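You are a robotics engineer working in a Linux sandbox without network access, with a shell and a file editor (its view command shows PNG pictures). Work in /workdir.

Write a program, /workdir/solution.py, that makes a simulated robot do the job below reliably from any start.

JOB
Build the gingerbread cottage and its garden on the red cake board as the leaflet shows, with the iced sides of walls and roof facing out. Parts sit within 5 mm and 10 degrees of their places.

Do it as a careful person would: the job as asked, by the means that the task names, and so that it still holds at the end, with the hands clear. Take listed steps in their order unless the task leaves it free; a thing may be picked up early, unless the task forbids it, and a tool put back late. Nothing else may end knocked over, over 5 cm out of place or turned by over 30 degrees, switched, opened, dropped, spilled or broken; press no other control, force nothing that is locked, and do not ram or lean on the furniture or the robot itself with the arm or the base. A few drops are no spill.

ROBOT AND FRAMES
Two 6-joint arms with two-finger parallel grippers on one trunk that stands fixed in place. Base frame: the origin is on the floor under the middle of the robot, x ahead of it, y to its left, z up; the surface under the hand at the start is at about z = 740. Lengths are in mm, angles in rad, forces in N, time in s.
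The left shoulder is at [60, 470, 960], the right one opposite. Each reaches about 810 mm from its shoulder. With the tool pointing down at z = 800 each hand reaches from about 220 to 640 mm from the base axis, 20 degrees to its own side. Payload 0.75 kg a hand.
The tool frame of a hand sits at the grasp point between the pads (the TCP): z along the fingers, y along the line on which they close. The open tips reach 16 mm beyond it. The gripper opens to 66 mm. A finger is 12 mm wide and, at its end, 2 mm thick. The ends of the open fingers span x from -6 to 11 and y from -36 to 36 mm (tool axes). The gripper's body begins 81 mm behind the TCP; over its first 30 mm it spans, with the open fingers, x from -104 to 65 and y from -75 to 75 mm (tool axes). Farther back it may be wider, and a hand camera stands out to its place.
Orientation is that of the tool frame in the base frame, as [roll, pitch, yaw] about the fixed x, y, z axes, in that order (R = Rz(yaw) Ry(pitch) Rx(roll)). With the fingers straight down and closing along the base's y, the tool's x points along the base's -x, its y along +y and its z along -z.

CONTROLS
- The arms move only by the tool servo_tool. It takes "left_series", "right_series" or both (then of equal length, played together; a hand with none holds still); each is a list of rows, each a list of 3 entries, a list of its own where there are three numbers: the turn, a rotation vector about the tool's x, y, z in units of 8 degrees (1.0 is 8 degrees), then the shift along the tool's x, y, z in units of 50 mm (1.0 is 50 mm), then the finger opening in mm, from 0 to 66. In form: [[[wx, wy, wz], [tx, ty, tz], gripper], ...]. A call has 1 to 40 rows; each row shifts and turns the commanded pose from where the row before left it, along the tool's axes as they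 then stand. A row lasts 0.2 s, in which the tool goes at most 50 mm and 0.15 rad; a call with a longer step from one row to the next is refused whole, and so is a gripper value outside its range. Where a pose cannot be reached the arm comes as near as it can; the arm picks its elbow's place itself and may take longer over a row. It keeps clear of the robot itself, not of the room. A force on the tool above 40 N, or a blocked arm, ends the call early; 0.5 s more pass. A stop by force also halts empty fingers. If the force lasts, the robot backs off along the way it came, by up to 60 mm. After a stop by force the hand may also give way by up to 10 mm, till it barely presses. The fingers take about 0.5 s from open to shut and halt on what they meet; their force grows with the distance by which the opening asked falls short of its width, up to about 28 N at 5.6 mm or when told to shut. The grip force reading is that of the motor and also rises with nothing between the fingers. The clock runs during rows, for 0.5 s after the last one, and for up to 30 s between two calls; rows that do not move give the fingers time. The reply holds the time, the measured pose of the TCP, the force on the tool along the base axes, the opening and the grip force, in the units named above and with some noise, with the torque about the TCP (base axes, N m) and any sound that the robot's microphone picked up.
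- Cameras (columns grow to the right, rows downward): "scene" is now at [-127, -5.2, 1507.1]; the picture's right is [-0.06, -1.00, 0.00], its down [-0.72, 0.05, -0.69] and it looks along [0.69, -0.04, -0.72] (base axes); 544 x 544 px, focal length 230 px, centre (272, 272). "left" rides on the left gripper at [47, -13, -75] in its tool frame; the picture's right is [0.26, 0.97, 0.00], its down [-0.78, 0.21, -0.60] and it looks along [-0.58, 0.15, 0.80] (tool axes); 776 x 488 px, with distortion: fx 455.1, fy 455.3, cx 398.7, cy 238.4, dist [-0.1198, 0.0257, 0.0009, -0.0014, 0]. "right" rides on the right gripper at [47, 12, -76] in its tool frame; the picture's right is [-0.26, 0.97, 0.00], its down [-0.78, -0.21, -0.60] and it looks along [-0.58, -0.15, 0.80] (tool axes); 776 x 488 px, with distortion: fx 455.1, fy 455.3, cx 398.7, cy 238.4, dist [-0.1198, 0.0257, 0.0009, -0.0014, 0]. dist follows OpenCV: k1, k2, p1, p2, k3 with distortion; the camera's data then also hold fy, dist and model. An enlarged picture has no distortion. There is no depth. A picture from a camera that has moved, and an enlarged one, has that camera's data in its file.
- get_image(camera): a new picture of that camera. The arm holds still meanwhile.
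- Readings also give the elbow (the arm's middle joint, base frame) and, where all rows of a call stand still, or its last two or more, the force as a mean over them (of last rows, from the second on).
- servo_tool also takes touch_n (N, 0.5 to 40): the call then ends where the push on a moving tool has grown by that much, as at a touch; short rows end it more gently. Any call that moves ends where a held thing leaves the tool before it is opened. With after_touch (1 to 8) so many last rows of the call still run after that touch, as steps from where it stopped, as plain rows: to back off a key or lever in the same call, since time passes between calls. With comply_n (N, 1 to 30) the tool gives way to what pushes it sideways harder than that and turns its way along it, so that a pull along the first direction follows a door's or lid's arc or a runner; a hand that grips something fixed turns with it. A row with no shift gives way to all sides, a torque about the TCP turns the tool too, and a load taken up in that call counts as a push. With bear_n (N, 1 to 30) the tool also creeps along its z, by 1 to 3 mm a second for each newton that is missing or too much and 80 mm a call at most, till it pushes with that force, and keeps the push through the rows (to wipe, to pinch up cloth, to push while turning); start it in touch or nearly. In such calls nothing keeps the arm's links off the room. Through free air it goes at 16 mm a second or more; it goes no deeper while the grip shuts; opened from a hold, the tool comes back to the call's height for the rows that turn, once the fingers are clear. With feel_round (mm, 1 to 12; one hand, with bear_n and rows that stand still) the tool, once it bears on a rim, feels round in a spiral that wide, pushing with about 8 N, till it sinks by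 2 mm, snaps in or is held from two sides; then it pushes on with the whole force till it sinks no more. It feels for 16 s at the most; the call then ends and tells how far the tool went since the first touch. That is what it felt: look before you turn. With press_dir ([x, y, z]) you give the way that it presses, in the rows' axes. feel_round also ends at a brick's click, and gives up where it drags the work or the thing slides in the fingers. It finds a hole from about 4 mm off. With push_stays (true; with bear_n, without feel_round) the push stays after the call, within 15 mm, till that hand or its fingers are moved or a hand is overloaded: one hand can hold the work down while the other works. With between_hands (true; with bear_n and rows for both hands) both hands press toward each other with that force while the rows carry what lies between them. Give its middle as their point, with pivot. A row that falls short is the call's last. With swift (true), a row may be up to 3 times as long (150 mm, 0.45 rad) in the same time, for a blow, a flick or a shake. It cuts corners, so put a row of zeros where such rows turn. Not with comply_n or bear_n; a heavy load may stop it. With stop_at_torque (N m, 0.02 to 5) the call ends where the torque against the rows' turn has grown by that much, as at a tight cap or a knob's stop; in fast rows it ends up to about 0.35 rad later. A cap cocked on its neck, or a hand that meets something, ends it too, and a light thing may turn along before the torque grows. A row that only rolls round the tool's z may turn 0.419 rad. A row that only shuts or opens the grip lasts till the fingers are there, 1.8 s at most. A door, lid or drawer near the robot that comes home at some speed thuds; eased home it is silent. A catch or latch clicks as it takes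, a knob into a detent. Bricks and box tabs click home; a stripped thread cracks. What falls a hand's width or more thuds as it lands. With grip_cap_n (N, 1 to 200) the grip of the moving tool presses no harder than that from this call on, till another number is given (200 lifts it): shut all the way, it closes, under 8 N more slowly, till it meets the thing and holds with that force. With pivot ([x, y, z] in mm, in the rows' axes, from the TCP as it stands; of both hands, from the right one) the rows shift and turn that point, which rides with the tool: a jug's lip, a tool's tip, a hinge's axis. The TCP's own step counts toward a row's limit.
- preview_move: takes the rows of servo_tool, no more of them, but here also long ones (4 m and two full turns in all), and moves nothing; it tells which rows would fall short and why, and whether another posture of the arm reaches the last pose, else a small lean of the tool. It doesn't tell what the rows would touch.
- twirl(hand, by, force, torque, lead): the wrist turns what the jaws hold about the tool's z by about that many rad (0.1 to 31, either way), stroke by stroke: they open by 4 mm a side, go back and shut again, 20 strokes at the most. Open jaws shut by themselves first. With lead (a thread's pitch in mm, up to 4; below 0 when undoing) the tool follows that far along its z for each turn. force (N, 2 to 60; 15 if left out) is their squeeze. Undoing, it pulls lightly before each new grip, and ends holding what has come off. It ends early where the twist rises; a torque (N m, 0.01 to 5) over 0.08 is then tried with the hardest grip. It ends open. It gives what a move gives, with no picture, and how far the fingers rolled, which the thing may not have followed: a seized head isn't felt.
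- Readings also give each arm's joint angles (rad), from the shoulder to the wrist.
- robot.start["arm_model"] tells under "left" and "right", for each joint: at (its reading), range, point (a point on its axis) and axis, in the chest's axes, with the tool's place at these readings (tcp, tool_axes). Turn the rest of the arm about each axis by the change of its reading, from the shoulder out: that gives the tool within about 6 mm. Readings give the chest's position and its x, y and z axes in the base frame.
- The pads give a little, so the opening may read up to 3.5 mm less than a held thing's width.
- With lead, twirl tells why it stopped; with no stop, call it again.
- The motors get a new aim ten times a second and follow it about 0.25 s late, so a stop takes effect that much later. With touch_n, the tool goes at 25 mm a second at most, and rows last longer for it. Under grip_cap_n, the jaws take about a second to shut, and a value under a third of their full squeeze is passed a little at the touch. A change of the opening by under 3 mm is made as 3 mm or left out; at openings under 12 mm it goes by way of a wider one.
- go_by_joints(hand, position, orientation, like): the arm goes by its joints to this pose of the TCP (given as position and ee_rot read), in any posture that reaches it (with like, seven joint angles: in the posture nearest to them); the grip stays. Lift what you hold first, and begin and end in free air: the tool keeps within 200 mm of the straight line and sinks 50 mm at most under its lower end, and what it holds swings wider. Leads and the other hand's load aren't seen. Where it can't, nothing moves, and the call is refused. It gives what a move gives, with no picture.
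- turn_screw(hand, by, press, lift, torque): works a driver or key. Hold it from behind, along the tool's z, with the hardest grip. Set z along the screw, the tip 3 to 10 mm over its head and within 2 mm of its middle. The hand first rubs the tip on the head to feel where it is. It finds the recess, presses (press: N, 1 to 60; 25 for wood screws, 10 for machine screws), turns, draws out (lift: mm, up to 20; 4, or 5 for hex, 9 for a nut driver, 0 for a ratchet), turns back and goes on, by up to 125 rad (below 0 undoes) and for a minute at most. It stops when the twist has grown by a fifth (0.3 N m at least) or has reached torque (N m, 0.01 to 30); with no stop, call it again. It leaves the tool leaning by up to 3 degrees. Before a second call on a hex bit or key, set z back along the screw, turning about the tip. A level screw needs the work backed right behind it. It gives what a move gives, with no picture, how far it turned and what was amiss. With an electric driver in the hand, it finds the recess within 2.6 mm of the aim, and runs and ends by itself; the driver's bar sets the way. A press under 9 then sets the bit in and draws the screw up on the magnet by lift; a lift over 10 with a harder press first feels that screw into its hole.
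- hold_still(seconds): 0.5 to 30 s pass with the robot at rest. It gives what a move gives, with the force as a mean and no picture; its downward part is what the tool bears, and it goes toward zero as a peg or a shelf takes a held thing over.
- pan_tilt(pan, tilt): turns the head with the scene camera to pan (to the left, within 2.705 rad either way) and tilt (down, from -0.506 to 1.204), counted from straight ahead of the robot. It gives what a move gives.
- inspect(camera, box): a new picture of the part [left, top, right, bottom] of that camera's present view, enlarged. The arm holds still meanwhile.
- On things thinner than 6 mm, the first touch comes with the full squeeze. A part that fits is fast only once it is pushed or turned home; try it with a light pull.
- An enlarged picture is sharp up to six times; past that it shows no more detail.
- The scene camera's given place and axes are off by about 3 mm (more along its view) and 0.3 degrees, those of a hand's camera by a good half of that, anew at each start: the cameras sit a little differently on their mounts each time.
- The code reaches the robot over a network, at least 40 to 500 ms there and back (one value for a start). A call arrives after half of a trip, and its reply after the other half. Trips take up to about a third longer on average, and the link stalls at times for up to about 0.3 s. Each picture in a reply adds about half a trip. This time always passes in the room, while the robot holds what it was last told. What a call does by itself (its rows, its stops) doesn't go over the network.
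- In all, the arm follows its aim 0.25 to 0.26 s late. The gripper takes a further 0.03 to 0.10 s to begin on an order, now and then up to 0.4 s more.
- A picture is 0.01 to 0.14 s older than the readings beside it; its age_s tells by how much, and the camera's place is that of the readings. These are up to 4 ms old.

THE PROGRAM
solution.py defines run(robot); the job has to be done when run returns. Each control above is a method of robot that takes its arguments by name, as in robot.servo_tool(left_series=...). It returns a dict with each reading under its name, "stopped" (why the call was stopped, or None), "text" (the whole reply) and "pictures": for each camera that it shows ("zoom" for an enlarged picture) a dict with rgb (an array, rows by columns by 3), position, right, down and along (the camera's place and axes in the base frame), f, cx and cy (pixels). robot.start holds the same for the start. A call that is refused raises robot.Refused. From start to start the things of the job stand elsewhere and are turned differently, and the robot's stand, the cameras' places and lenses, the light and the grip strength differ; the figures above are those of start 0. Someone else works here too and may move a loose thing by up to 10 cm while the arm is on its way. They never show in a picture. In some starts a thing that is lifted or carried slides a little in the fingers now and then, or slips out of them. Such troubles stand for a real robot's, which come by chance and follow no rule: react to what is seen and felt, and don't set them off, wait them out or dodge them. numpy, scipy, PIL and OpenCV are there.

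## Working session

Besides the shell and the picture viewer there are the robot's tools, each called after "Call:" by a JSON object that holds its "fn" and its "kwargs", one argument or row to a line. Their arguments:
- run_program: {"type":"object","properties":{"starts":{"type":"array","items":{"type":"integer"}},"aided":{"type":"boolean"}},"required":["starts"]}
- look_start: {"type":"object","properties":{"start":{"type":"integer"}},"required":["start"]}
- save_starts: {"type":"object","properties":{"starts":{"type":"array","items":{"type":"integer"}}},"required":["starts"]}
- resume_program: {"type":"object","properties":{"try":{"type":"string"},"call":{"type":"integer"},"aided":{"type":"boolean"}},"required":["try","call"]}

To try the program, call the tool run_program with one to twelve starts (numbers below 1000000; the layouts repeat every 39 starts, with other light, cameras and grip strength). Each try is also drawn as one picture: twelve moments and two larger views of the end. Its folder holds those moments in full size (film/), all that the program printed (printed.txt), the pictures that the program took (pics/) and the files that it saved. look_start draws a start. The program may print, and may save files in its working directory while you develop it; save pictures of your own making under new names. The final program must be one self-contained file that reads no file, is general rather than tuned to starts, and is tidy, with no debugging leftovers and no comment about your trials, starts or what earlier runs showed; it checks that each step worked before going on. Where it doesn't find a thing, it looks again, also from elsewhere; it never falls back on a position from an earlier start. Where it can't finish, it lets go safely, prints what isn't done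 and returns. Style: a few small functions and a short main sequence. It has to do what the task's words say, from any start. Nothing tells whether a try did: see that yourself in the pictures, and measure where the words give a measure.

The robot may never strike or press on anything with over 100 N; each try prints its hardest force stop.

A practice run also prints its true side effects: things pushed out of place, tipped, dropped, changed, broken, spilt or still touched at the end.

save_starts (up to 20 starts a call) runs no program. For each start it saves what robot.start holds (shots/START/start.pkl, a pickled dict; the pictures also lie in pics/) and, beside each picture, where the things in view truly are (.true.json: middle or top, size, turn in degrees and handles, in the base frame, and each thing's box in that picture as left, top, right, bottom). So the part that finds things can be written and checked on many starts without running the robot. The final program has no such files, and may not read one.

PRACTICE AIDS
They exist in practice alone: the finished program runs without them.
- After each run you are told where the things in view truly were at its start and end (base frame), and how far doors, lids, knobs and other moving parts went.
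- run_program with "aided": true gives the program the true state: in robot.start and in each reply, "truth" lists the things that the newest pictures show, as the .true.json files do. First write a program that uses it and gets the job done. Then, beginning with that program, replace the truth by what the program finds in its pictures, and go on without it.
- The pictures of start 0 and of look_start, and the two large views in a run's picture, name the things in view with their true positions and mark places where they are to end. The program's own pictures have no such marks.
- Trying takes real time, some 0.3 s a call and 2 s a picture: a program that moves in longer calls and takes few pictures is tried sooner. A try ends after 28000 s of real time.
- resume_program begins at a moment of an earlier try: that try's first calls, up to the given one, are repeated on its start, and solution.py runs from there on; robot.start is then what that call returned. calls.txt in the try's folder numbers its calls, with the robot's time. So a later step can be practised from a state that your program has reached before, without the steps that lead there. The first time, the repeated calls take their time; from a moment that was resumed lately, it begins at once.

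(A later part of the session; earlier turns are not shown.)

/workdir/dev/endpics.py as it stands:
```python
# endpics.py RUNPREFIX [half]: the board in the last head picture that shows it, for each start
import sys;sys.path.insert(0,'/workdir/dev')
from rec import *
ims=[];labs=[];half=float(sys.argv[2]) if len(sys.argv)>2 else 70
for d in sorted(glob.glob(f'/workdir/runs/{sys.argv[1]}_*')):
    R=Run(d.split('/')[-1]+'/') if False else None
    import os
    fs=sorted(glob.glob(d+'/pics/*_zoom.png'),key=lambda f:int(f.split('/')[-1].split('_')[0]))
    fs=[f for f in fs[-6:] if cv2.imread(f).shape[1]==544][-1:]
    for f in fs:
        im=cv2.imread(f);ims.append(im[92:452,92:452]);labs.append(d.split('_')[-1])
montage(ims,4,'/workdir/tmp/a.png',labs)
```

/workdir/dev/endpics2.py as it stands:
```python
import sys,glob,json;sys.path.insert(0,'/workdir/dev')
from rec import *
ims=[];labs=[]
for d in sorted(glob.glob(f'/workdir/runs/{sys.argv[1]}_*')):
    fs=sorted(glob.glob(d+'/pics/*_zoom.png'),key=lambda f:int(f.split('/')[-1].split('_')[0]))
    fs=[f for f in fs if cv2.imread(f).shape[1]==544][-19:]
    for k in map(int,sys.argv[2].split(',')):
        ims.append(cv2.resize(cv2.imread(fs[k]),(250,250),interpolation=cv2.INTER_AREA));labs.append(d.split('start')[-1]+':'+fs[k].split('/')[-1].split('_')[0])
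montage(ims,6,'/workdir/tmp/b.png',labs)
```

View /workdir/tmp/b.png

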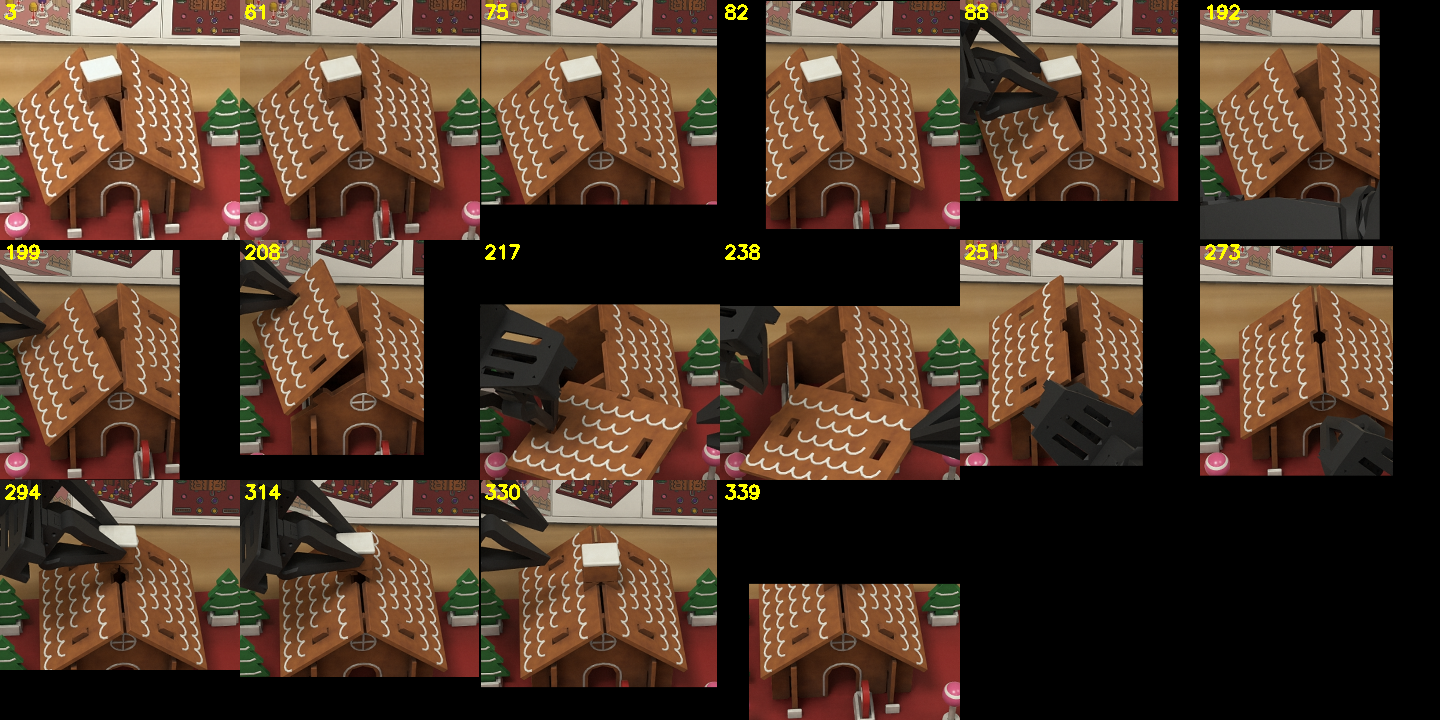

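Call:
{"fn": "run_program", "kwargs": {
  "starts": [888609,278845,161730,422681,972461,367863,585284,82604,876712,227232,871519,551083],
  "aided": false
}}

```text
start 888609: the program ran to its end; ended at 2258 s after 1494 calls; force stops 0; side effects: none; picture: runs/030_start888609/film.png
truly, at the start (base frame, mm): gingerbread side wall middle [340.0, 180.0, 785.0], turned -90.0 degrees; gingerbread side wall middle [394.0, 180.0, 785.0], turned -90.0 degrees; gingerbread door gable middle [556.0, 180.0, 807.0], turned -90.0 degrees; gingerbread window gable middle [610.0, 180.0, 807.0], turned -90.0 degrees; sugar door middle [365.0, 290.0, 773.0], turned 0.0 degrees; gingerbread roof panel middle [448.0, 180.0, 798.0], turned -90.0 degrees; gingerbread roof panel middle [502.0, 180.0, 798.0], turned -90.0 degrees; gingerbread chimney middle [419.0, 291.0, 771.0], turned -172.0 degrees; tree cookie middle [545.0, -300.0, 788.0], turned -90.0 degrees; tree cookie middle [545.0, -375.0, 788.0], turned -90.0 degrees; tree cookie middle [545.0, -450.0, 788.0], turned -90.0 degrees; lollipop middle [518.0, -301.0, 759.0], turned -163.0 degrees; lollipop middle [412.0, -477.0, 759.0], turned -89.0 degrees; gingerbread fence middle [415.0, -325.0, 770.0], turned -90.0 degrees; gingerbread fence middle [415.0, -425.0, 770.0], turned -90.0 degrees; gumdrop middle [331.0, -263.0, 762.0], turned -136.0 degrees
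truly, at the end (base frame, mm): gingerbread side wall middle [496.0, -22.0, 785.0], turned -179.0 degrees; gingerbread side wall middle [498.0, -112.0, 785.0], turned 1.0 degrees; gingerbread door gable middle [452.0, -68.0, 807.0], turned -89.0 degrees; gingerbread window gable middle [543.0, -67.0, 807.0], turned 91.0 degrees; sugar door middle [430.0, -87.0, 773.0], turned 1.0 degrees; gingerbread roof panel middle [497.0, -29.0, 834.0], turned -179.0 degrees; gingerbread roof panel middle [498.0, -105.0, 834.0], turned 1.0 degrees; gingerbread chimney middle [496.0, -68.0, 875.0], turned 91.0 degrees; tree cookie middle [540.0, -174.0, 788.0], turned -89.0 degrees; tree cookie middle [465.0, 40.0, 788.0], turned -90.0 degrees; tree cookie middle [534.0, 42.0, 788.0], turned -89.0 degrees; lollipop middle [409.0, -164.0, 783.0], turned -115.0 degrees; lollipop middle [404.0, 26.0, 783.0], turned 105.0 degrees; gingerbread fence middle [353.0, -167.0, 770.0], turned 91.0 degrees; gingerbread fence middle [348.0, 27.0, 770.0], turned 92.0 degrees; gumdrop middle [389.0, -40.0, 762.0], turned -46.0 degrees
Setback: stopped in row 10 (right hand): the held thing left the tool; the commanded pose is now the measured one.
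All parts are in their places.

start 278845: the program ran to its end; ended at 2719 s after 1818 calls; force stops 0; side effects: none; picture: runs/030_start278845/film.png
truly, at the start (base frame, mm): gingerbread side wall middle [441.0, 166.0, 785.0], turned -87.0 degrees; gingerbread side wall middle [495.0, 169.0, 785.0], turned -87.0 degrees; gingerbread door gable middle [657.0, 178.0, 807.0], turned -87.0 degrees; gingerbread window gable middle [711.0, 181.0, 807.0], turned -87.0 degrees; sugar door middle [460.0, 278.0, 773.0], turned 3.0 degrees; gingerbread roof panel middle [549.0, 172.0, 798.0], turned -87.0 degrees; gingerbread roof panel middle [603.0, 175.0, 798.0], turned -87.0 degrees; gingerbread chimney middle [535.0, 282.0, 771.0], turned -87.0 degrees; tree cookie middle [645.0, -300.0, 788.0], turned -90.0 degrees; tree cookie middle [645.0, -375.0, 788.0], turned -90.0 degrees; tree cookie middle [645.0, -450.0, 788.0], turned -90.0 degrees; lollipop middle [595.0, -254.0, 753.0], turned -123.0 degrees; lollipop middle [494.0, -494.0, 754.0], turned -131.0 degrees; gingerbread fence middle [515.0, -325.0, 770.0], turned -90.0 degrees; gingerbread fence middle [515.0, -425.0, 770.0], turned -90.0 degrees; gumdrop middle [431.0, -209.0, 749.0], turned -64.0 degrees
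truly, at the end (base frame, mm): gingerbread side wall middle [604.0, -30.0, 785.0], turned -179.0 degrees; gingerbread side wall middle [607.0, -120.0, 785.0], turned 1.0 degrees; gingerbread door gable middle [561.0, -74.0, 807.0], turned -89.0 degrees; gingerbread window gable middle [651.0, -74.0, 807.0], turned 91.0 degrees; sugar door middle [538.0, -95.0, 773.0], turned 2.0 degrees; gingerbread roof panel middle [605.0, -36.0, 834.0], turned -179.0 degrees; gingerbread roof panel middle [607.0, -112.0, 834.0], turned 0.0 degrees; gingerbread chimney middle [606.0, -75.0, 874.0], turned -90.0 degrees; tree cookie middle [648.0, -182.0, 788.0], turned -89.0 degrees; tree cookie middle [573.0, 33.0, 788.0], turned -89.0 degrees; tree cookie middle [643.0, 35.0, 788.0], turned -89.0 degrees; lollipop middle [512.0, 16.0, 783.0], turned -165.0 degrees; lollipop middle [515.0, -172.0, 783.0], turned -33.0 degrees; gingerbread fence middle [460.0, -175.0, 770.0], turned 91.0 degrees; gingerbread fence middle [456.0, 18.0, 770.0], turned 92.0 degrees; gumdrop middle [499.0, -48.0, 762.0], turned -2.0 degrees
Setback: the roof panel has caught on its way in.
Setback: the purple gumdrop is not where it was thought to be.
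All parts are in their places.

start 161730: the program ran to its end; ended at 2863 s after 1676 calls; force stops 0; side effects: cottage front broken; picture: runs/030_start161730/film.png
truly, at the start (base frame, mm): gingerbread side wall middle [294.0, 127.0, 785.0], turned -87.0 degrees; gingerbread side wall middle [348.0, 129.0, 785.0], turned -87.0 degrees; gingerbread door gable middle [510.0, 137.0, 807.0], turned -87.0 degrees; gingerbread window gable middle [564.0, 139.0, 807.0], turned -87.0 degrees; sugar door middle [314.0, 238.0, 773.0], turned 3.0 degrees; gingerbread roof panel middle [402.0, 132.0, 798.0], turned -87.0 degrees; gingerbread roof panel middle [456.0, 134.0, 798.0], turned -87.0 degrees; gingerbread chimney middle [389.0, 241.0, 771.0], turned -87.0 degrees; tree cookie middle [495.0, -350.0, 788.0], turned -90.0 degrees; tree cookie middle [495.0, -425.0, 788.0], turned -90.0 degrees; tree cookie middle [495.0, -500.0, 788.0], turned -90.0 degrees; lollipop middle [394.0, -313.0, 757.0], turned -31.0 degrees; lollipop middle [555.0, -411.0, 759.0], turned 120.0 degrees; gingerbread fence middle [365.0, -375.0, 770.0], turned -90.0 degrees; gingerbread fence middle [365.0, -475.0, 770.0], turned -90.0 degrees; gumdrop middle [351.0, -323.0, 762.0], turned -158.0 degrees
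truly, at the end (base frame, mm): gingerbread side wall middle [480.0, -90.0, 785.0], turned -180.0 degrees; gingerbread side wall middle [480.0, -180.0, 785.0], turned -1.0 degrees; gingerbread door gable middle [435.0, -135.0, 807.0], turned -91.0 degrees; gingerbread window gable middle [524.0, -135.0, 807.0], turned 90.0 degrees; sugar door middle [411.0, -154.0, 773.0], turned 0.0 degrees; gingerbread roof panel middle [480.0, -97.0, 835.0], turned -180.0 degrees; gingerbread roof panel middle [481.0, -173.0, 834.0], turned 0.0 degrees; gingerbread chimney middle [481.0, -135.0, 875.0], turned -90.0 degrees; tree cookie middle [521.0, -243.0, 788.0], turned -91.0 degrees; tree cookie middle [450.0, -27.0, 788.0], turned -89.0 degrees; tree cookie middle [521.0, -27.0, 788.0], turned -90.0 degrees; lollipop middle [388.0, -40.0, 783.0], turned 132.0 degrees; lollipop middle [389.0, -229.0, 783.0], turned -124.0 degrees; gingerbread fence middle [332.0, -232.0, 770.0], turned -90.0 degrees; gingerbread fence middle [332.0, -38.0, 770.0], turned -90.0 degrees; gumdrop middle [374.0, -105.0, 762.0], turned -103.0 degrees
Setback: the door gable has caught on its way in.
Setback: stopped in row 35 (left hand): the held thing left the tool; the commanded pose is now the measured one.
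Setback: the door gable has caught on its way in.
Setback: the fingers missed the tree.
All parts are in their places.

start 422681: the program ran to its end; ended at 2385 s after 1316 calls; force stops 0; side effects: none; picture: runs/030_start422681/film.png
truly, at the start (base frame, mm): gingerbread side wall middle [290.0, 330.0, 785.0], turned -90.0 degrees; gingerbread side wall middle [344.0, 330.0, 785.0], turned -90.0 degrees; gingerbread door gable middle [506.0, 330.0, 807.0], turned -90.0 degrees; gingerbread window gable middle [560.0, 330.0, 807.0], turned -90.0 degrees; sugar door middle [315.0, 440.0, 773.0], turned 0.0 degrees; gingerbread roof panel middle [398.0, 330.0, 798.0], turned -90.0 degrees; gingerbread roof panel middle [452.0, 330.0, 798.0], turned -90.0 degrees; gingerbread chimney middle [390.0, 440.0, 771.0], turned -90.0 degrees; tree cookie middle [472.0, -150.0, 788.0], turned -92.0 degrees; tree cookie middle [469.0, -225.0, 788.0], turned -92.0 degrees; tree cookie middle [467.0, -300.0, 788.0], turned -92.0 degrees; lollipop middle [399.0, -92.0, 747.0], turned -66.0 degrees; lollipop middle [402.0, -295.0, 759.0], turned 66.0 degrees; gingerbread fence middle [341.0, -170.0, 770.0], turned -92.0 degrees; gingerbread fence middle [338.0, -270.0, 770.0], turned -92.0 degrees; gumdrop middle [382.0, -159.0, 762.0], turned -69.0 degrees
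truly, at the end (base frame, mm): gingerbread side wall middle [481.0, 110.0, 785.0], turned 180.0 degrees; gingerbread side wall middle [480.0, 21.0, 785.0], turned 0.0 degrees; gingerbread door gable middle [435.0, 66.0, 807.0], turned -90.0 degrees; gingerbread window gable middle [526.0, 66.0, 807.0], turned 90.0 degrees; sugar door middle [412.0, 47.0, 773.0], turned 180.0 degrees; gingerbread roof panel middle [481.0, 104.0, 834.0], turned 180.0 degrees; gingerbread roof panel middle [481.0, 28.0, 834.0], turned 0.0 degrees; gingerbread chimney middle [482.0, 67.0, 875.0], turned 90.0 degrees; tree cookie middle [521.0, -42.0, 788.0], turned -90.0 degrees; tree cookie middle [451.0, 173.0, 788.0], turned -91.0 degrees; tree cookie middle [521.0, 173.0, 788.0], turned -90.0 degrees; lollipop middle [389.0, 161.0, 783.0], turned -30.0 degrees; lollipop middle [389.0, -29.0, 783.0], turned -175.0 degrees; gingerbread fence middle [333.0, -31.0, 770.0], turned -90.0 degrees; gingerbread fence middle [333.0, 163.0, 770.0], turned 89.0 degrees; gumdrop middle [374.0, 36.0, 762.0], turned 161.0 degrees
Setback: too far for the right arm.
All parts are in their places.

start 972461: the program ran to its end; ended at 2683 s after 1403 calls; force stops 0; side effects: none; picture: runs/030_start972461/film.png
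truly, at the start (base frame, mm): gingerbread side wall middle [301.0, 186.0, 785.0], turned -89.0 degrees; gingerbread side wall middle [355.0, 187.0, 785.0], turned -89.0 degrees; gingerbread door gable middle [517.0, 189.0, 807.0], turned -89.0 degrees; gingerbread window gable middle [571.0, 189.0, 807.0], turned -89.0 degrees; sugar door middle [325.0, 296.0, 773.0], turned 1.0 degrees; gingerbread roof panel middle [409.0, 187.0, 798.0], turned -89.0 degrees; gingerbread roof panel middle [463.0, 188.0, 798.0], turned -89.0 degrees; gingerbread chimney middle [400.0, 297.0, 771.0], turned -89.0 degrees; tree cookie middle [495.0, -300.0, 788.0], turned -90.0 degrees; tree cookie middle [495.0, -375.0, 788.0], turned -90.0 degrees; tree cookie middle [495.0, -450.0, 788.0], turned -90.0 degrees; lollipop middle [405.0, -297.0, 759.0], turned 128.0 degrees; lollipop middle [442.0, -452.0, 759.0], turned 158.0 degrees; gingerbread fence middle [365.0, -325.0, 770.0], turned -90.0 degrees; gingerbread fence middle [365.0, -425.0, 770.0], turned -90.0 degrees; gumdrop middle [334.0, -274.0, 762.0], turned 148.0 degrees
truly, at the end (base frame, mm): gingerbread side wall middle [481.0, -40.0, 785.0], turned -180.0 degrees; gingerbread side wall middle [481.0, -129.0, 785.0], turned 0.0 degrees; gingerbread door gable middle [436.0, -85.0, 807.0], turned -90.0 degrees; gingerbread window gable middle [526.0, -84.0, 807.0], turned 90.0 degrees; sugar door middle [412.0, -103.0, 773.0], turned 0.0 degrees; gingerbread roof panel middle [482.0, -46.0, 834.0], turned -179.0 degrees; gingerbread roof panel middle [482.0, -122.0, 834.0], turned 1.0 degrees; gingerbread chimney middle [482.0, -84.0, 876.0], turned -89.0 degrees; tree cookie middle [520.0, -193.0, 788.0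], turned -91.0 degrees; tree cookie middle [450.0, 23.0, 788.0], turned 90.0 degrees; tree cookie middle [520.0, 24.0, 788.0], turned -90.0 degrees; lollipop middle [389.0, 10.0, 783.0], turned 96.0 degrees; lollipop middle [389.0, -179.0, 783.0], turned -104.0 degrees; gingerbread fence middle [333.0, -181.0, 770.0], turned 90.0 degrees; gingerbread fence middle [333.0, 13.0, 770.0], turned 90.0 degrees; gumdrop middle [374.0, -114.0, 762.0], turned -12.0 degrees
All parts are in their places.

start 367863: the program ran to its end; ended at 2326 s after 1499 calls; force stops 0; side effects: none; picture: runs/030_start367863/film.png
truly, at the start (base frame, mm): gingerbread side wall middle [341.0, 173.0, 785.0], turned -88.0 degrees; gingerbread side wall middle [395.0, 175.0, 785.0], turned -88.0 degrees; gingerbread door gable middle [557.0, 182.0, 807.0], turned -88.0 degrees; gingerbread window gable middle [611.0, 184.0, 807.0], turned -88.0 degrees; sugar door middle [362.0, 284.0, 773.0], turned 2.0 degrees; gingerbread roof panel middle [449.0, 178.0, 798.0], turned -88.0 degrees; gingerbread roof panel middle [503.0, 180.0, 798.0], turned -88.0 degrees; gingerbread chimney middle [437.0, 287.0, 771.0], turned -88.0 degrees; tree cookie middle [545.0, -300.0, 788.0], turned -90.0 degrees; tree cookie middle [545.0, -375.0, 788.0], turned -90.0 degrees; tree cookie middle [545.0, -450.0, 788.0], turned -90.0 degrees; lollipop middle [399.0, -257.0, 754.0], turned -30.0 degrees; lollipop middle [580.0, -449.0, 759.0], turned 9.0 degrees; gingerbread fence middle [415.0, -325.0, 770.0], turned -90.0 degrees; gingerbread fence middle [415.0, -425.0, 770.0], turned -90.0 degrees; gumdrop middle [326.0, -309.0, 762.0], turned -135.0 degrees
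truly, at the end (base frame, mm): gingerbread side wall middle [485.0, -30.0, 785.0], turned 180.0 degrees; gingerbread side wall middle [485.0, -121.0, 785.0], turned 0.0 degrees; gingerbread door gable middle [441.0, -75.0, 807.0], turned -90.0 degrees; gingerbread window gable middle [531.0, -75.0, 807.0], turned 90.0 degrees; sugar door middle [417.0, -93.0, 773.0], turned -1.0 degrees; gingerbread roof panel middle [486.0, -37.0, 834.0], turned -180.0 degrees; gingerbread roof panel middle [487.0, -113.0, 834.0], turned 0.0 degrees; gingerbread chimney middle [486.0, -76.0, 875.0], turned -90.0 degrees; tree cookie middle [524.0, -183.0, 788.0], turned -91.0 degrees; tree cookie middle [456.0, 33.0, 788.0], turned -92.0 degrees; tree cookie middle [526.0, 32.0, 788.0], turned -91.0 degrees; lollipop middle [394.0, 20.0, 783.0], turned 117.0 degrees; lollipop middle [393.0, -169.0, 783.0], turned 100.0 degrees; gingerbread fence middle [336.0, -171.0, 770.0], turned 89.0 degrees; gingerbread fence middle [339.0, 24.0, 770.0], turned -91.0 degrees; gumdrop middle [379.0, -43.0, 762.0], turned 5.0 degrees
Setback: the lollipop is not to be found.
All parts are in their places.

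start 585284: the program ran to its end; ended at 1876 s after 1344 calls; force stops 0; side effects: none; picture: runs/030_start585284/film.png
truly, at the start (base frame, mm): gingerbread side wall middle [299.0, 134.0, 785.0], turned -93.0 degrees; gingerbread side wall middle [353.0, 132.0, 785.0], turned -93.0 degrees; gingerbread door gable middle [514.0, 125.0, 807.0], turned -93.0 degrees; gingerbread window gable middle [568.0, 122.0, 807.0], turned -93.0 degrees; sugar door middle [329.0, 243.0, 773.0], turned -3.0 degrees; gingerbread roof panel middle [406.0, 129.0, 798.0], turned -93.0 degrees; gingerbread roof panel middle [460.0, 127.0, 798.0], turned -93.0 degrees; gingerbread chimney middle [404.0, 240.0, 771.0], turned -93.0 degrees; tree cookie middle [495.0, -350.0, 788.0], turned -90.0 degrees; tree cookie middle [495.0, -425.0, 788.0], turned -90.0 degrees; tree cookie middle [495.0, -500.0, 788.0], turned -90.0 degrees; lollipop middle [272.0, -409.0, 754.0], turned -109.0 degrees; lollipop middle [555.0, -497.0, 759.0], turned -126.0 degrees; gingerbread fence middle [365.0, -375.0, 770.0], turned -90.0 degrees; gingerbread fence middle [365.0, -475.0, 770.0], turned -90.0 degrees; gumdrop middle [463.0, -362.0, 762.0], turned 37.0 degrees
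truly, at the end (base frame, mm): gingerbread side wall middle [480.0, -89.0, 785.0], turned -180.0 degrees; gingerbread side wall middle [480.0, -179.0, 785.0], turned 0.0 degrees; gingerbread door gable middle [435.0, -134.0, 807.0], turned -90.0 degrees; gingerbread window gable middle [524.0, -134.0, 807.0], turned 90.0 degrees; sugar door middle [411.0, -154.0, 773.0], turned 0.0 degrees; gingerbread roof panel middle [480.0, -96.0, 834.0], turned 180.0 degrees; gingerbread roof panel middle [481.0, -172.0, 834.0], turned 0.0 degrees; gingerbread chimney middle [481.0, -134.0, 875.0], turned -90.0 degrees; tree cookie middle [520.0, -243.0, 788.0], turned -90.0 degrees; tree cookie middle [450.0, -27.0, 788.0], turned -90.0 degrees; tree cookie middle [520.0, -27.0, 788.0], turned -90.0 degrees; lollipop middle [388.0, -230.0, 783.0], turned 79.0 degrees; gingerbread fence middle [332.0, -232.0, 770.0], turned -90.0 degrees; gingerbread fence middle [332.0, -38.0, 770.0], turned -89.0 degrees; gumdrop middle [373.0, -165.0, 762.0], turned 64.0 degrees; gumdrop middle [373.0, -105.0, 762.0], turned 58.0 degrees
All parts are in their places.

start 82604: the program ran to its end; ended at 2738 s after 1589 calls; force stops 0; side effects: none; picture: runs/030_start82604/film.png
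truly, at the start (base frame, mm): gingerbread side wall middle [344.0, 174.0, 785.0], turned -87.0 degrees; gingerbread side wall middle [397.0, 177.0, 785.0], turned -87.0 degrees; gingerbread door gable middle [559.0, 187.0, 807.0], turned -87.0 degrees; gingerbread window gable middle [613.0, 190.0, 807.0], turned -87.0 degrees; sugar door middle [362.0, 285.0, 773.0], turned 3.0 degrees; gingerbread roof panel middle [451.0, 181.0, 798.0], turned -87.0 degrees; gingerbread roof panel middle [505.0, 184.0, 798.0], turned -87.0 degrees; gingerbread chimney middle [437.0, 290.0, 771.0], turned -87.0 degrees; tree cookie middle [538.0, -300.0, 788.0], turned -89.0 degrees; tree cookie middle [540.0, -375.0, 788.0], turned -89.0 degrees; tree cookie middle [541.0, -449.0, 788.0], turned -89.0 degrees; lollipop middle [503.0, -301.0, 759.0], turned 148.0 degrees; lollipop middle [496.0, -374.0, 759.0], turned 146.0 degrees; gingerbread fence middle [409.0, -328.0, 770.0], turned -89.0 degrees; gingerbread fence middle [411.0, -427.0, 770.0], turned -89.0 degrees; gumdrop middle [365.0, -322.0, 762.0], turned -48.0 degrees
truly, at the end (base frame, mm): gingerbread side wall middle [498.0, -24.0, 785.0], turned -179.0 degrees; gingerbread side wall middle [499.0, -114.0, 785.0], turned 0.0 degrees; gingerbread door gable middle [454.0, -70.0, 807.0], turned -89.0 degrees; gingerbread window gable middle [544.0, -68.0, 807.0], turned 92.0 degrees; sugar door middle [431.0, -89.0, 773.0], turned 1.0 degrees; gingerbread roof panel middle [498.0, -31.0, 834.0], turned -179.0 degrees; gingerbread roof panel middle [501.0, -106.0, 834.0], turned 1.0 degrees; gingerbread chimney middle [499.0, -68.0, 875.0], turned -89.0 degrees; tree cookie middle [541.0, -177.0, 788.0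], turned -89.0 degrees; tree cookie middle [467.0, 38.0, 788.0], turned -89.0 degrees; tree cookie middle [537.0, 39.0, 788.0], turned -89.0 degrees; lollipop middle [409.0, -165.0, 783.0], turned -134.0 degrees; lollipop middle [406.0, 24.0, 783.0], turned 131.0 degrees; gingerbread fence middle [353.0, -168.0, 770.0], turned -89.0 degrees; gingerbread fence middle [350.0, 26.0, 770.0], turned 91.0 degrees; gumdrop middle [392.0, -40.0, 762.0], turned 171.0 degrees
Setback: the lollipop has caught on its way in.
All parts are in their places.

start 876712: the program ran to its end; ended at 2741 s after 1869 calls; force stops 0; side effects: none; picture: runs/030_start876712/film.png
truly, at the start (base frame, mm): gingerbread side wall middle [343.0, 125.0, 785.0], turned -92.0 degrees; gingerbread side wall middle [397.0, 123.0, 785.0], turned -92.0 degrees; gingerbread door gable middle [559.0, 117.0, 807.0], turned -92.0 degrees; gingerbread window gable middle [613.0, 115.0, 807.0], turned -92.0 degrees; sugar door middle [372.0, 234.0, 773.0], turned -2.0 degrees; gingerbread roof panel middle [451.0, 121.0, 798.0], turned -92.0 degrees; gingerbread roof panel middle [505.0, 119.0, 798.0], turned -92.0 degrees; gingerbread chimney middle [447.0, 231.0, 771.0], turned -92.0 degrees; tree cookie middle [523.0, -354.0, 788.0], turned -86.0 degrees; tree cookie middle [529.0, -429.0, 788.0], turned -86.0 degrees; tree cookie middle [535.0, -503.0, 788.0], turned -86.0 degrees; lollipop middle [490.0, -368.0, 759.0], turned -150.0 degrees; lollipop middle [581.0, -447.0, 759.0], turned -158.0 degrees; gingerbread fence middle [396.0, -389.0, 770.0], turned -86.0 degrees; gingerbread fence middle [403.0, -488.0, 770.0], turned -86.0 degrees; gumdrop middle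 [331.0, -275.0, 749.0], turned -176.0 degrees
truly, at the end (base frame, mm): gingerbread side wall middle [499.0, -75.0, 785.0], turned -179.0 degrees; gingerbread side wall middle [500.0, -165.0, 785.0], turned 0.0 degrees; gingerbread door gable middle [455.0, -120.0, 807.0], turned -89.0 degrees; gingerbread window gable middle [545.0, -118.0, 807.0], turned 91.0 degrees; sugar door middle [431.0, -138.0, 773.0], turned 0.0 degrees; gingerbread roof panel middle [500.0, -82.0, 834.0], turned -179.0 degrees; gingerbread roof panel middle [501.0, -157.0, 835.0], turned 1.0 degrees; gingerbread chimney middle [499.0, -120.0, 875.0], turned -89.0 degrees; tree cookie middle [541.0, -227.0, 788.0], turned -90.0 degrees; tree cookie middle [470.0, -11.0, 788.0], turned -89.0 degrees; tree cookie middle [539.0, -11.0, 788.0], turned -90.0 degrees; lollipop middle [409.0, -24.0, 783.0], turned 93.0 degrees; lollipop middle [409.0, -215.0, 783.0], turned -69.0 degrees; gingerbread fence middle [353.0, -218.0, 770.0], turned 90.0 degrees; gingerbread fence middle [351.0, -24.0, 770.0], turned -90.0 degrees; gumdrop middle [394.0, -149.0, 762.0], turned -140.0 degrees
Setback: the lollipop has caught on its way in.
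Setback: the yellow gumdrop is not where it was thought to be.
All parts are in their places.

start 227232: the program ran to its end; ended at 2471 s after 1376 calls; force stops 0; side effects: none; picture: runs/030_start227232/film.png
truly, at the start (base frame, mm): gingerbread side wall middle [291.0, 134.0, 785.0], turned -87.0 degrees; gingerbread side wall middle [345.0, 137.0, 785.0], turned -87.0 degrees; gingerbread door gable middle [507.0, 147.0, 807.0], turned -87.0 degrees; gingerbread window gable middle [561.0, 150.0, 807.0], turned -87.0 degrees; sugar door middle [310.0, 245.0, 773.0], turned 3.0 degrees; gingerbread roof panel middle [399.0, 140.0, 798.0], turned -87.0 degrees; gingerbread roof panel middle [453.0, 144.0, 798.0], turned -87.0 degrees; gingerbread chimney middle [385.0, 250.0, 771.0], turned -87.0 degrees; tree cookie middle [480.0, -345.0, 788.0], turned -93.0 degrees; tree cookie middle [476.0, -420.0, 788.0], turned -93.0 degrees; tree cookie middle [472.0, -495.0, 788.0], turned -93.0 degrees; lollipop middle [435.0, -325.0, 759.0], turned 169.0 degrees; lollipop middle [398.0, -405.0, 759.0], turned 81.0 degrees; gingerbread fence middle [349.0, -363.0, 770.0], turned -93.0 degrees; gingerbread fence middle [344.0, -463.0, 770.0], turned -93.0 degrees; gumdrop middle [322.0, -332.0, 762.0], turned -179.0 degrees
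truly, at the end (base frame, mm): gingerbread side wall middle [480.0, -89.0, 785.0], turned 180.0 degrees; gingerbread side wall middle [480.0, -179.0, 785.0], turned 0.0 degrees; gingerbread door gable middle [435.0, -134.0, 807.0], turned -90.0 degrees; gingerbread window gable middle [524.0, -134.0, 807.0], turned 90.0 degrees; sugar door middle [412.0, -153.0, 773.0], turned 0.0 degrees; gingerbread roof panel middle [480.0, -96.0, 834.0], turned 180.0 degrees; gingerbread roof panel middle [479.0, -172.0, 834.0], turned 0.0 degrees; gingerbread chimney middle [480.0, -134.0, 876.0], turned -90.0 degrees; tree cookie middle [520.0, -243.0, 788.0], turned -91.0 degrees; tree cookie middle [450.0, -26.0, 788.0], turned -90.0 degrees; tree cookie middle [521.0, -27.0, 788.0], turned -91.0 degrees; lollipop middle [388.0, -230.0, 783.0], turned -137.0 degrees; gingerbread fence middle [333.0, -231.0, 770.0], turned -90.0 degrees; gingerbread fence middle [332.0, -38.0, 770.0], turned 89.0 degrees; gumdrop middle [374.0, -164.0, 762.0], turned 3.0 degrees; gumdrop middle [374.0, -104.0, 762.0], turned 69.0 degrees
Setback: the right arm fell short.
All parts are in their places.

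start 871519: the program ran to its end; ended at 2606 s after 1636 calls; force stops 0; side effects: none; picture: runs/030_start871519/film.png
truly, at the start (base frame, mm): gingerbread side wall middle [390.0, 130.0, 785.0], turned -90.0 degrees; gingerbread side wall middle [444.0, 130.0, 785.0], turned -90.0 degrees; gingerbread door gable middle [606.0, 130.0, 807.0], turned -90.0 degrees; gingerbread window gable middle [660.0, 130.0, 807.0], turned -90.0 degrees; sugar door middle [415.0, 240.0, 773.0], turned 0.0 degrees; gingerbread roof panel middle [498.0, 130.0, 798.0], turned -90.0 degrees; gingerbread roof panel middle [552.0, 130.0, 798.0], turned -90.0 degrees; gingerbread chimney middle [490.0, 240.0, 771.0], turned -90.0 degrees; tree cookie middle [595.0, -350.0, 788.0], turned -90.0 degrees; tree cookie middle [595.0, -425.0, 788.0], turned -90.0 degrees; tree cookie middle [595.0, -500.0, 788.0], turned -90.0 degrees; lollipop middle [393.0, -335.0, 761.0], turned -149.0 degrees; lollipop middle [495.0, -476.0, 759.0], turned -1.0 degrees; gingerbread fence middle [465.0, -375.0, 770.0], turned -90.0 degrees; gingerbread fence middle [465.0, -475.0, 770.0], turned -90.0 degrees; gumdrop middle [499.0, -299.0, 749.0], turned 0.0 degrees
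truly, at the end (base frame, mm): gingerbread side wall middle [542.0, -67.0, 785.0], turned -178.0 degrees; gingerbread side wall middle [545.0, -157.0, 785.0], turned 2.0 degrees; gingerbread door gable middle [498.0, -114.0, 807.0], turned -88.0 degrees; gingerbread window gable middle [587.0, -110.0, 807.0], turned 92.0 degrees; sugar door middle [476.0, -133.0, 773.0], turned 1.0 degrees; gingerbread roof panel middle [542.0, -74.0, 834.0], turned -178.0 degrees; gingerbread roof panel middle [543.0, -150.0, 834.0], turned 2.0 degrees; gingerbread chimney middle [543.0, -112.0, 875.0], turned -88.0 degrees; tree cookie middle [588.0, -218.0, 788.0], turned -88.0 degrees; tree cookie middle [510.0, -5.0, 788.0], turned -88.0 degrees; tree cookie middle [579.0, -2.0, 788.0], turned -88.0 degrees; lollipop middle [450.0, -20.0, 783.0], turned 71.0 degrees; lollipop middle [455.0, -210.0, 783.0], turned -151.0 degrees; gingerbread fence middle [400.0, -214.0, 770.0], turned -88.0 degrees; gingerbread fence middle [392.0, -21.0, 770.0], turned 92.0 degrees; gumdrop middle [435.0, -86.0, 762.0], turned -47.0 degrees
All parts are in their places.

start 551083: the program ran to its end; ended at 2341 s after 1366 calls; force stops 0; side effects: none; picture: runs/030_start551083/film.png
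truly, at the start (base frame, mm): gingerbread side wall middle [301.0, 174.0, 785.0], turned -90.0 degrees; gingerbread side wall middle [355.0, 174.0, 785.0], turned -90.0 degrees; gingerbread door gable middle [517.0, 174.0, 807.0], turned -90.0 degrees; gingerbread window gable middle [571.0, 174.0, 807.0], turned -90.0 degrees; sugar door middle [326.0, 284.0, 773.0], turned 0.0 degrees; gingerbread roof panel middle [409.0, 174.0, 798.0], turned -90.0 degrees; gingerbread roof panel middle [463.0, 174.0, 798.0], turned -90.0 degrees; gingerbread chimney middle [401.0, 284.0, 771.0], turned -90.0 degrees; tree cookie middle [495.0, -300.0, 788.0], turned -90.0 degrees; tree cookie middle [495.0, -375.0, 788.0], turned -90.0 degrees; tree cookie middle [495.0, -450.0, 788.0], turned -90.0 degrees; lollipop middle [461.0, -296.0, 759.0], turned 152.0 degrees; lollipop middle [397.0, -429.0, 759.0], turned -3.0 degrees; gingerbread fence middle [365.0, -325.0, 770.0], turned -90.0 degrees; gingerbread fence middle [365.0, -425.0, 770.0], turned -90.0 degrees; gumdrop middle [381.0, -478.0, 762.0], turned 44.0 degrees
truly, at the end (base frame, mm): gingerbread side wall middle [481.0, -41.0, 785.0], turned 180.0 degrees; gingerbread side wall middle [481.0, -131.0, 785.0], turned 0.0 degrees; gingerbread door gable middle [436.0, -86.0, 807.0], turned -90.0 degrees; gingerbread window gable middle [526.0, -86.0, 807.0], turned 90.0 degrees; sugar door middle [411.0, -104.0, 773.0], turned 0.0 degrees; gingerbread roof panel middle [483.0, -48.0, 834.0], turned -180.0 degrees; gingerbread roof panel middle [481.0, -124.0, 834.0], turned 0.0 degrees; gingerbread chimney middle [481.0, -86.0, 875.0], turned -90.0 degrees; tree cookie middle [521.0, -193.0, 788.0],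 turned -90.0 degrees; tree cookie middle [450.0, 23.0, 788.0], turned 90.0 degrees; tree cookie middle [521.0, 23.0, 788.0], turned -90.0 degrees; lollipop middle [388.0, -180.0, 783.0], turned -97.0 degrees; lollipop middle [388.0, 10.0, 783.0], turned 119.0 degrees; gingerbread fence middle [332.0, -182.0, 770.0], turned 90.0 degrees; gingerbread fence middle [333.0, 12.0, 770.0], turned 90.0 degrees; gumdrop middle [373.0, -56.0, 762.0], turned 10.0 degrees
Setback: the lollipop has caught on its way in.
All parts are in their places.
```

```bash
cd /workdir && cmp solution.py tmp/final030.py && echo same; timeout 100 python dev/endpics2.py 030 11,12; timeout 100 python dev/endpics.py 030; ls -la tmp/a.png tmp/b.png; ls -d */030_* 2>/dev/null | head -20
```

```text
same
-rw-r--r-- 1 agent agent 2118516 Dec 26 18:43 tmp/a.png
-rw-r--r-- 1 agent agent 1295953 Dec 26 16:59 tmp/b.png
runs/030_start161730
runs/030_start227232
runs/030_start278845
runs/030_start367863
runs/030_start422681
runs/030_start551083
runs/030_start585284
runs/030_start82604
runs/030_start871519
runs/030_start876712
runs/030_start888609
runs/030_start972461
```

View /workdir/tmp/a.png

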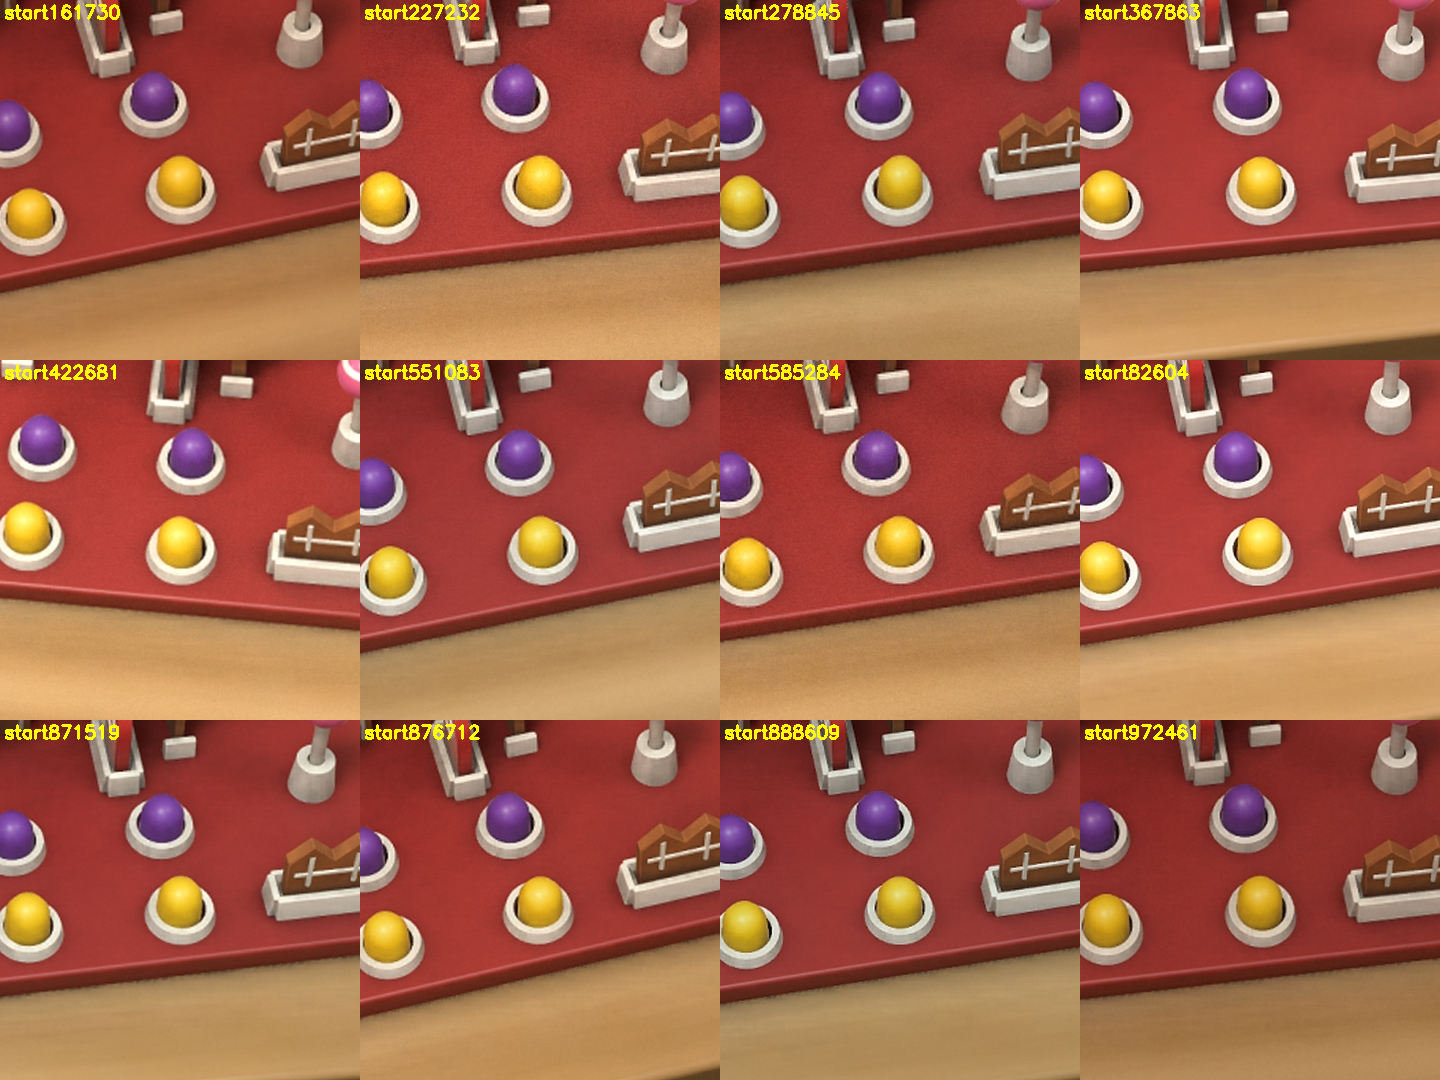

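```bash
cd /workdir; ls runs/030_start161730 | head; head -c 2500 runs/030_start161730/printed.txt; cat dev/endpics2.py | head -30
```

```text
calls.txt
film
film.png
pics
printed.txt
solution.py
Setback: the door gable has caught on its way in.
Setback: stopped in row 35 (left hand): the held thing left the tool; the commanded pose is now the measured one.
Setback: the door gable has caught on its way in.
Setback: the fingers missed the tree.
All parts are in their places.
import sys,glob,json;sys.path.insert(0,'/workdir/dev')
from rec import *
ims=[];labs=[]
for d in sorted(glob.glob(f'/workdir/runs/{sys.argv[1]}_*')):
    fs=sorted(glob.glob(d+'/pics/*_zoom.png'),key=lambda f:int(f.split('/')[-1].split('_')[0]))
    fs=[f for f in fs if cv2.imread(f).shape[1]==544][-19:]
    for k in map(int,sys.argv[2].split(',')):
        ims.append(cv2.resize(cv2.imread(fs[k]),(250,250),interpolation=cv2.INTER_AREA));labs.append(d.split('start')[-1]+':'+fs[k].split('/')[-1].split('_')[0])
montage(ims,6,'/workdir/tmp/b.png',labs)
```

View /workdir/runs/030_start161730/film.png

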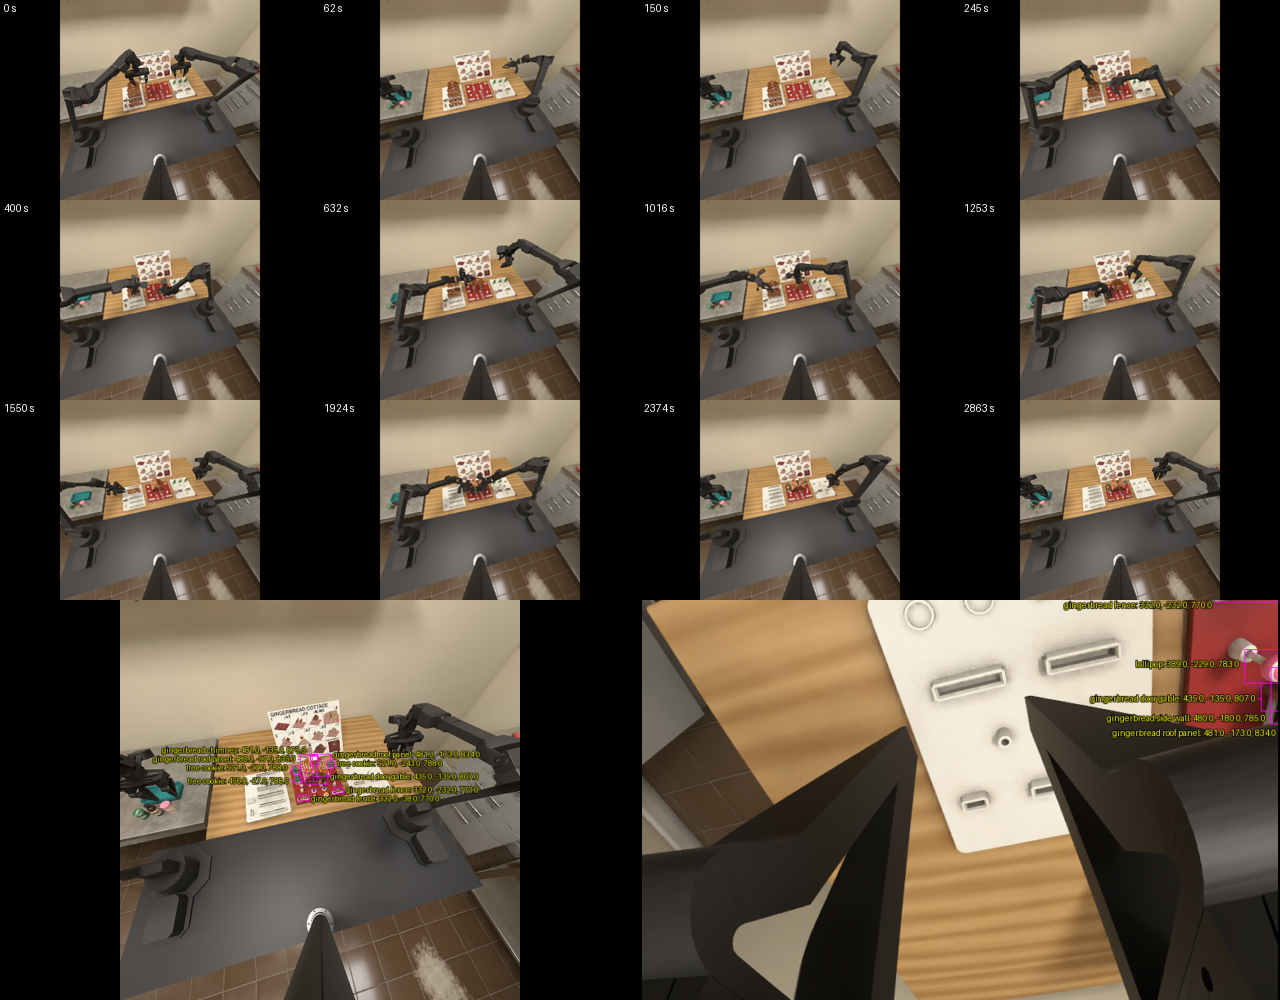

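```bash
cd /workdir; grep -n -i -E "left the tool|crack|snap|thud|sound|heard" runs/030_start161730/calls.txt | cut -c1-300 | head; echo ---; grep -n -i -E "left the tool|crack|snap|thud|sound|heard" runs/030_start888609/calls.txt | cut -c1-300 | head; echo; head -5 runs/030_start161730/calls.txt | cut -c1-200; for d in runs/030_*; do echo $d; cat $d/printed.txt | cut -c1-140; done
```

```text
---

1 5.5 s servo_tool
2 8.2 s servo_tool
3 8.6 s inspect
4 9.2 s inspect
5 9.8 s inspect
runs/030_start161730
Setback: the door gable has caught on its way in.
Setback: stopped in row 35 (left hand): the held thing left the tool; the commanded pose is now the measured one.
Setback: the door gable has caught on its way in.
Setback: the fingers missed the tree.
All parts are in their places.
runs/030_start227232
Setback: the right arm fell short.
All parts are in their places.
runs/030_start278845
Setback: the roof panel has caught on its way in.
Setback: the purple gumdrop is not where it was thought to be.
All parts are in their places.
runs/030_start367863
Setback: the lollipop is not to be found.
All parts are in their places.
runs/030_start422681
Setback: too far for the right arm.
All parts are in their places.
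runs/030_start551083
Setback: the lollipop has caught on its way in.
All parts are in their places.
runs/030_start585284
All parts are in their places.
runs/030_start82604
Setback: the lollipop has caught on its way in.
All parts are in their places.
runs/030_start871519
All parts are in their places.
runs/030_start876712
Setback: the lollipop has caught on its way in.
Setback: the yellow gumdrop is not where it was thought to be.
All parts are in their places.
runs/030_start888609
Setback: stopped in row 10 (right hand): the held thing left the tool; the commanded pose is now the measured one.
All parts are in their places.
runs/030_start972461
All parts are in their places.
```

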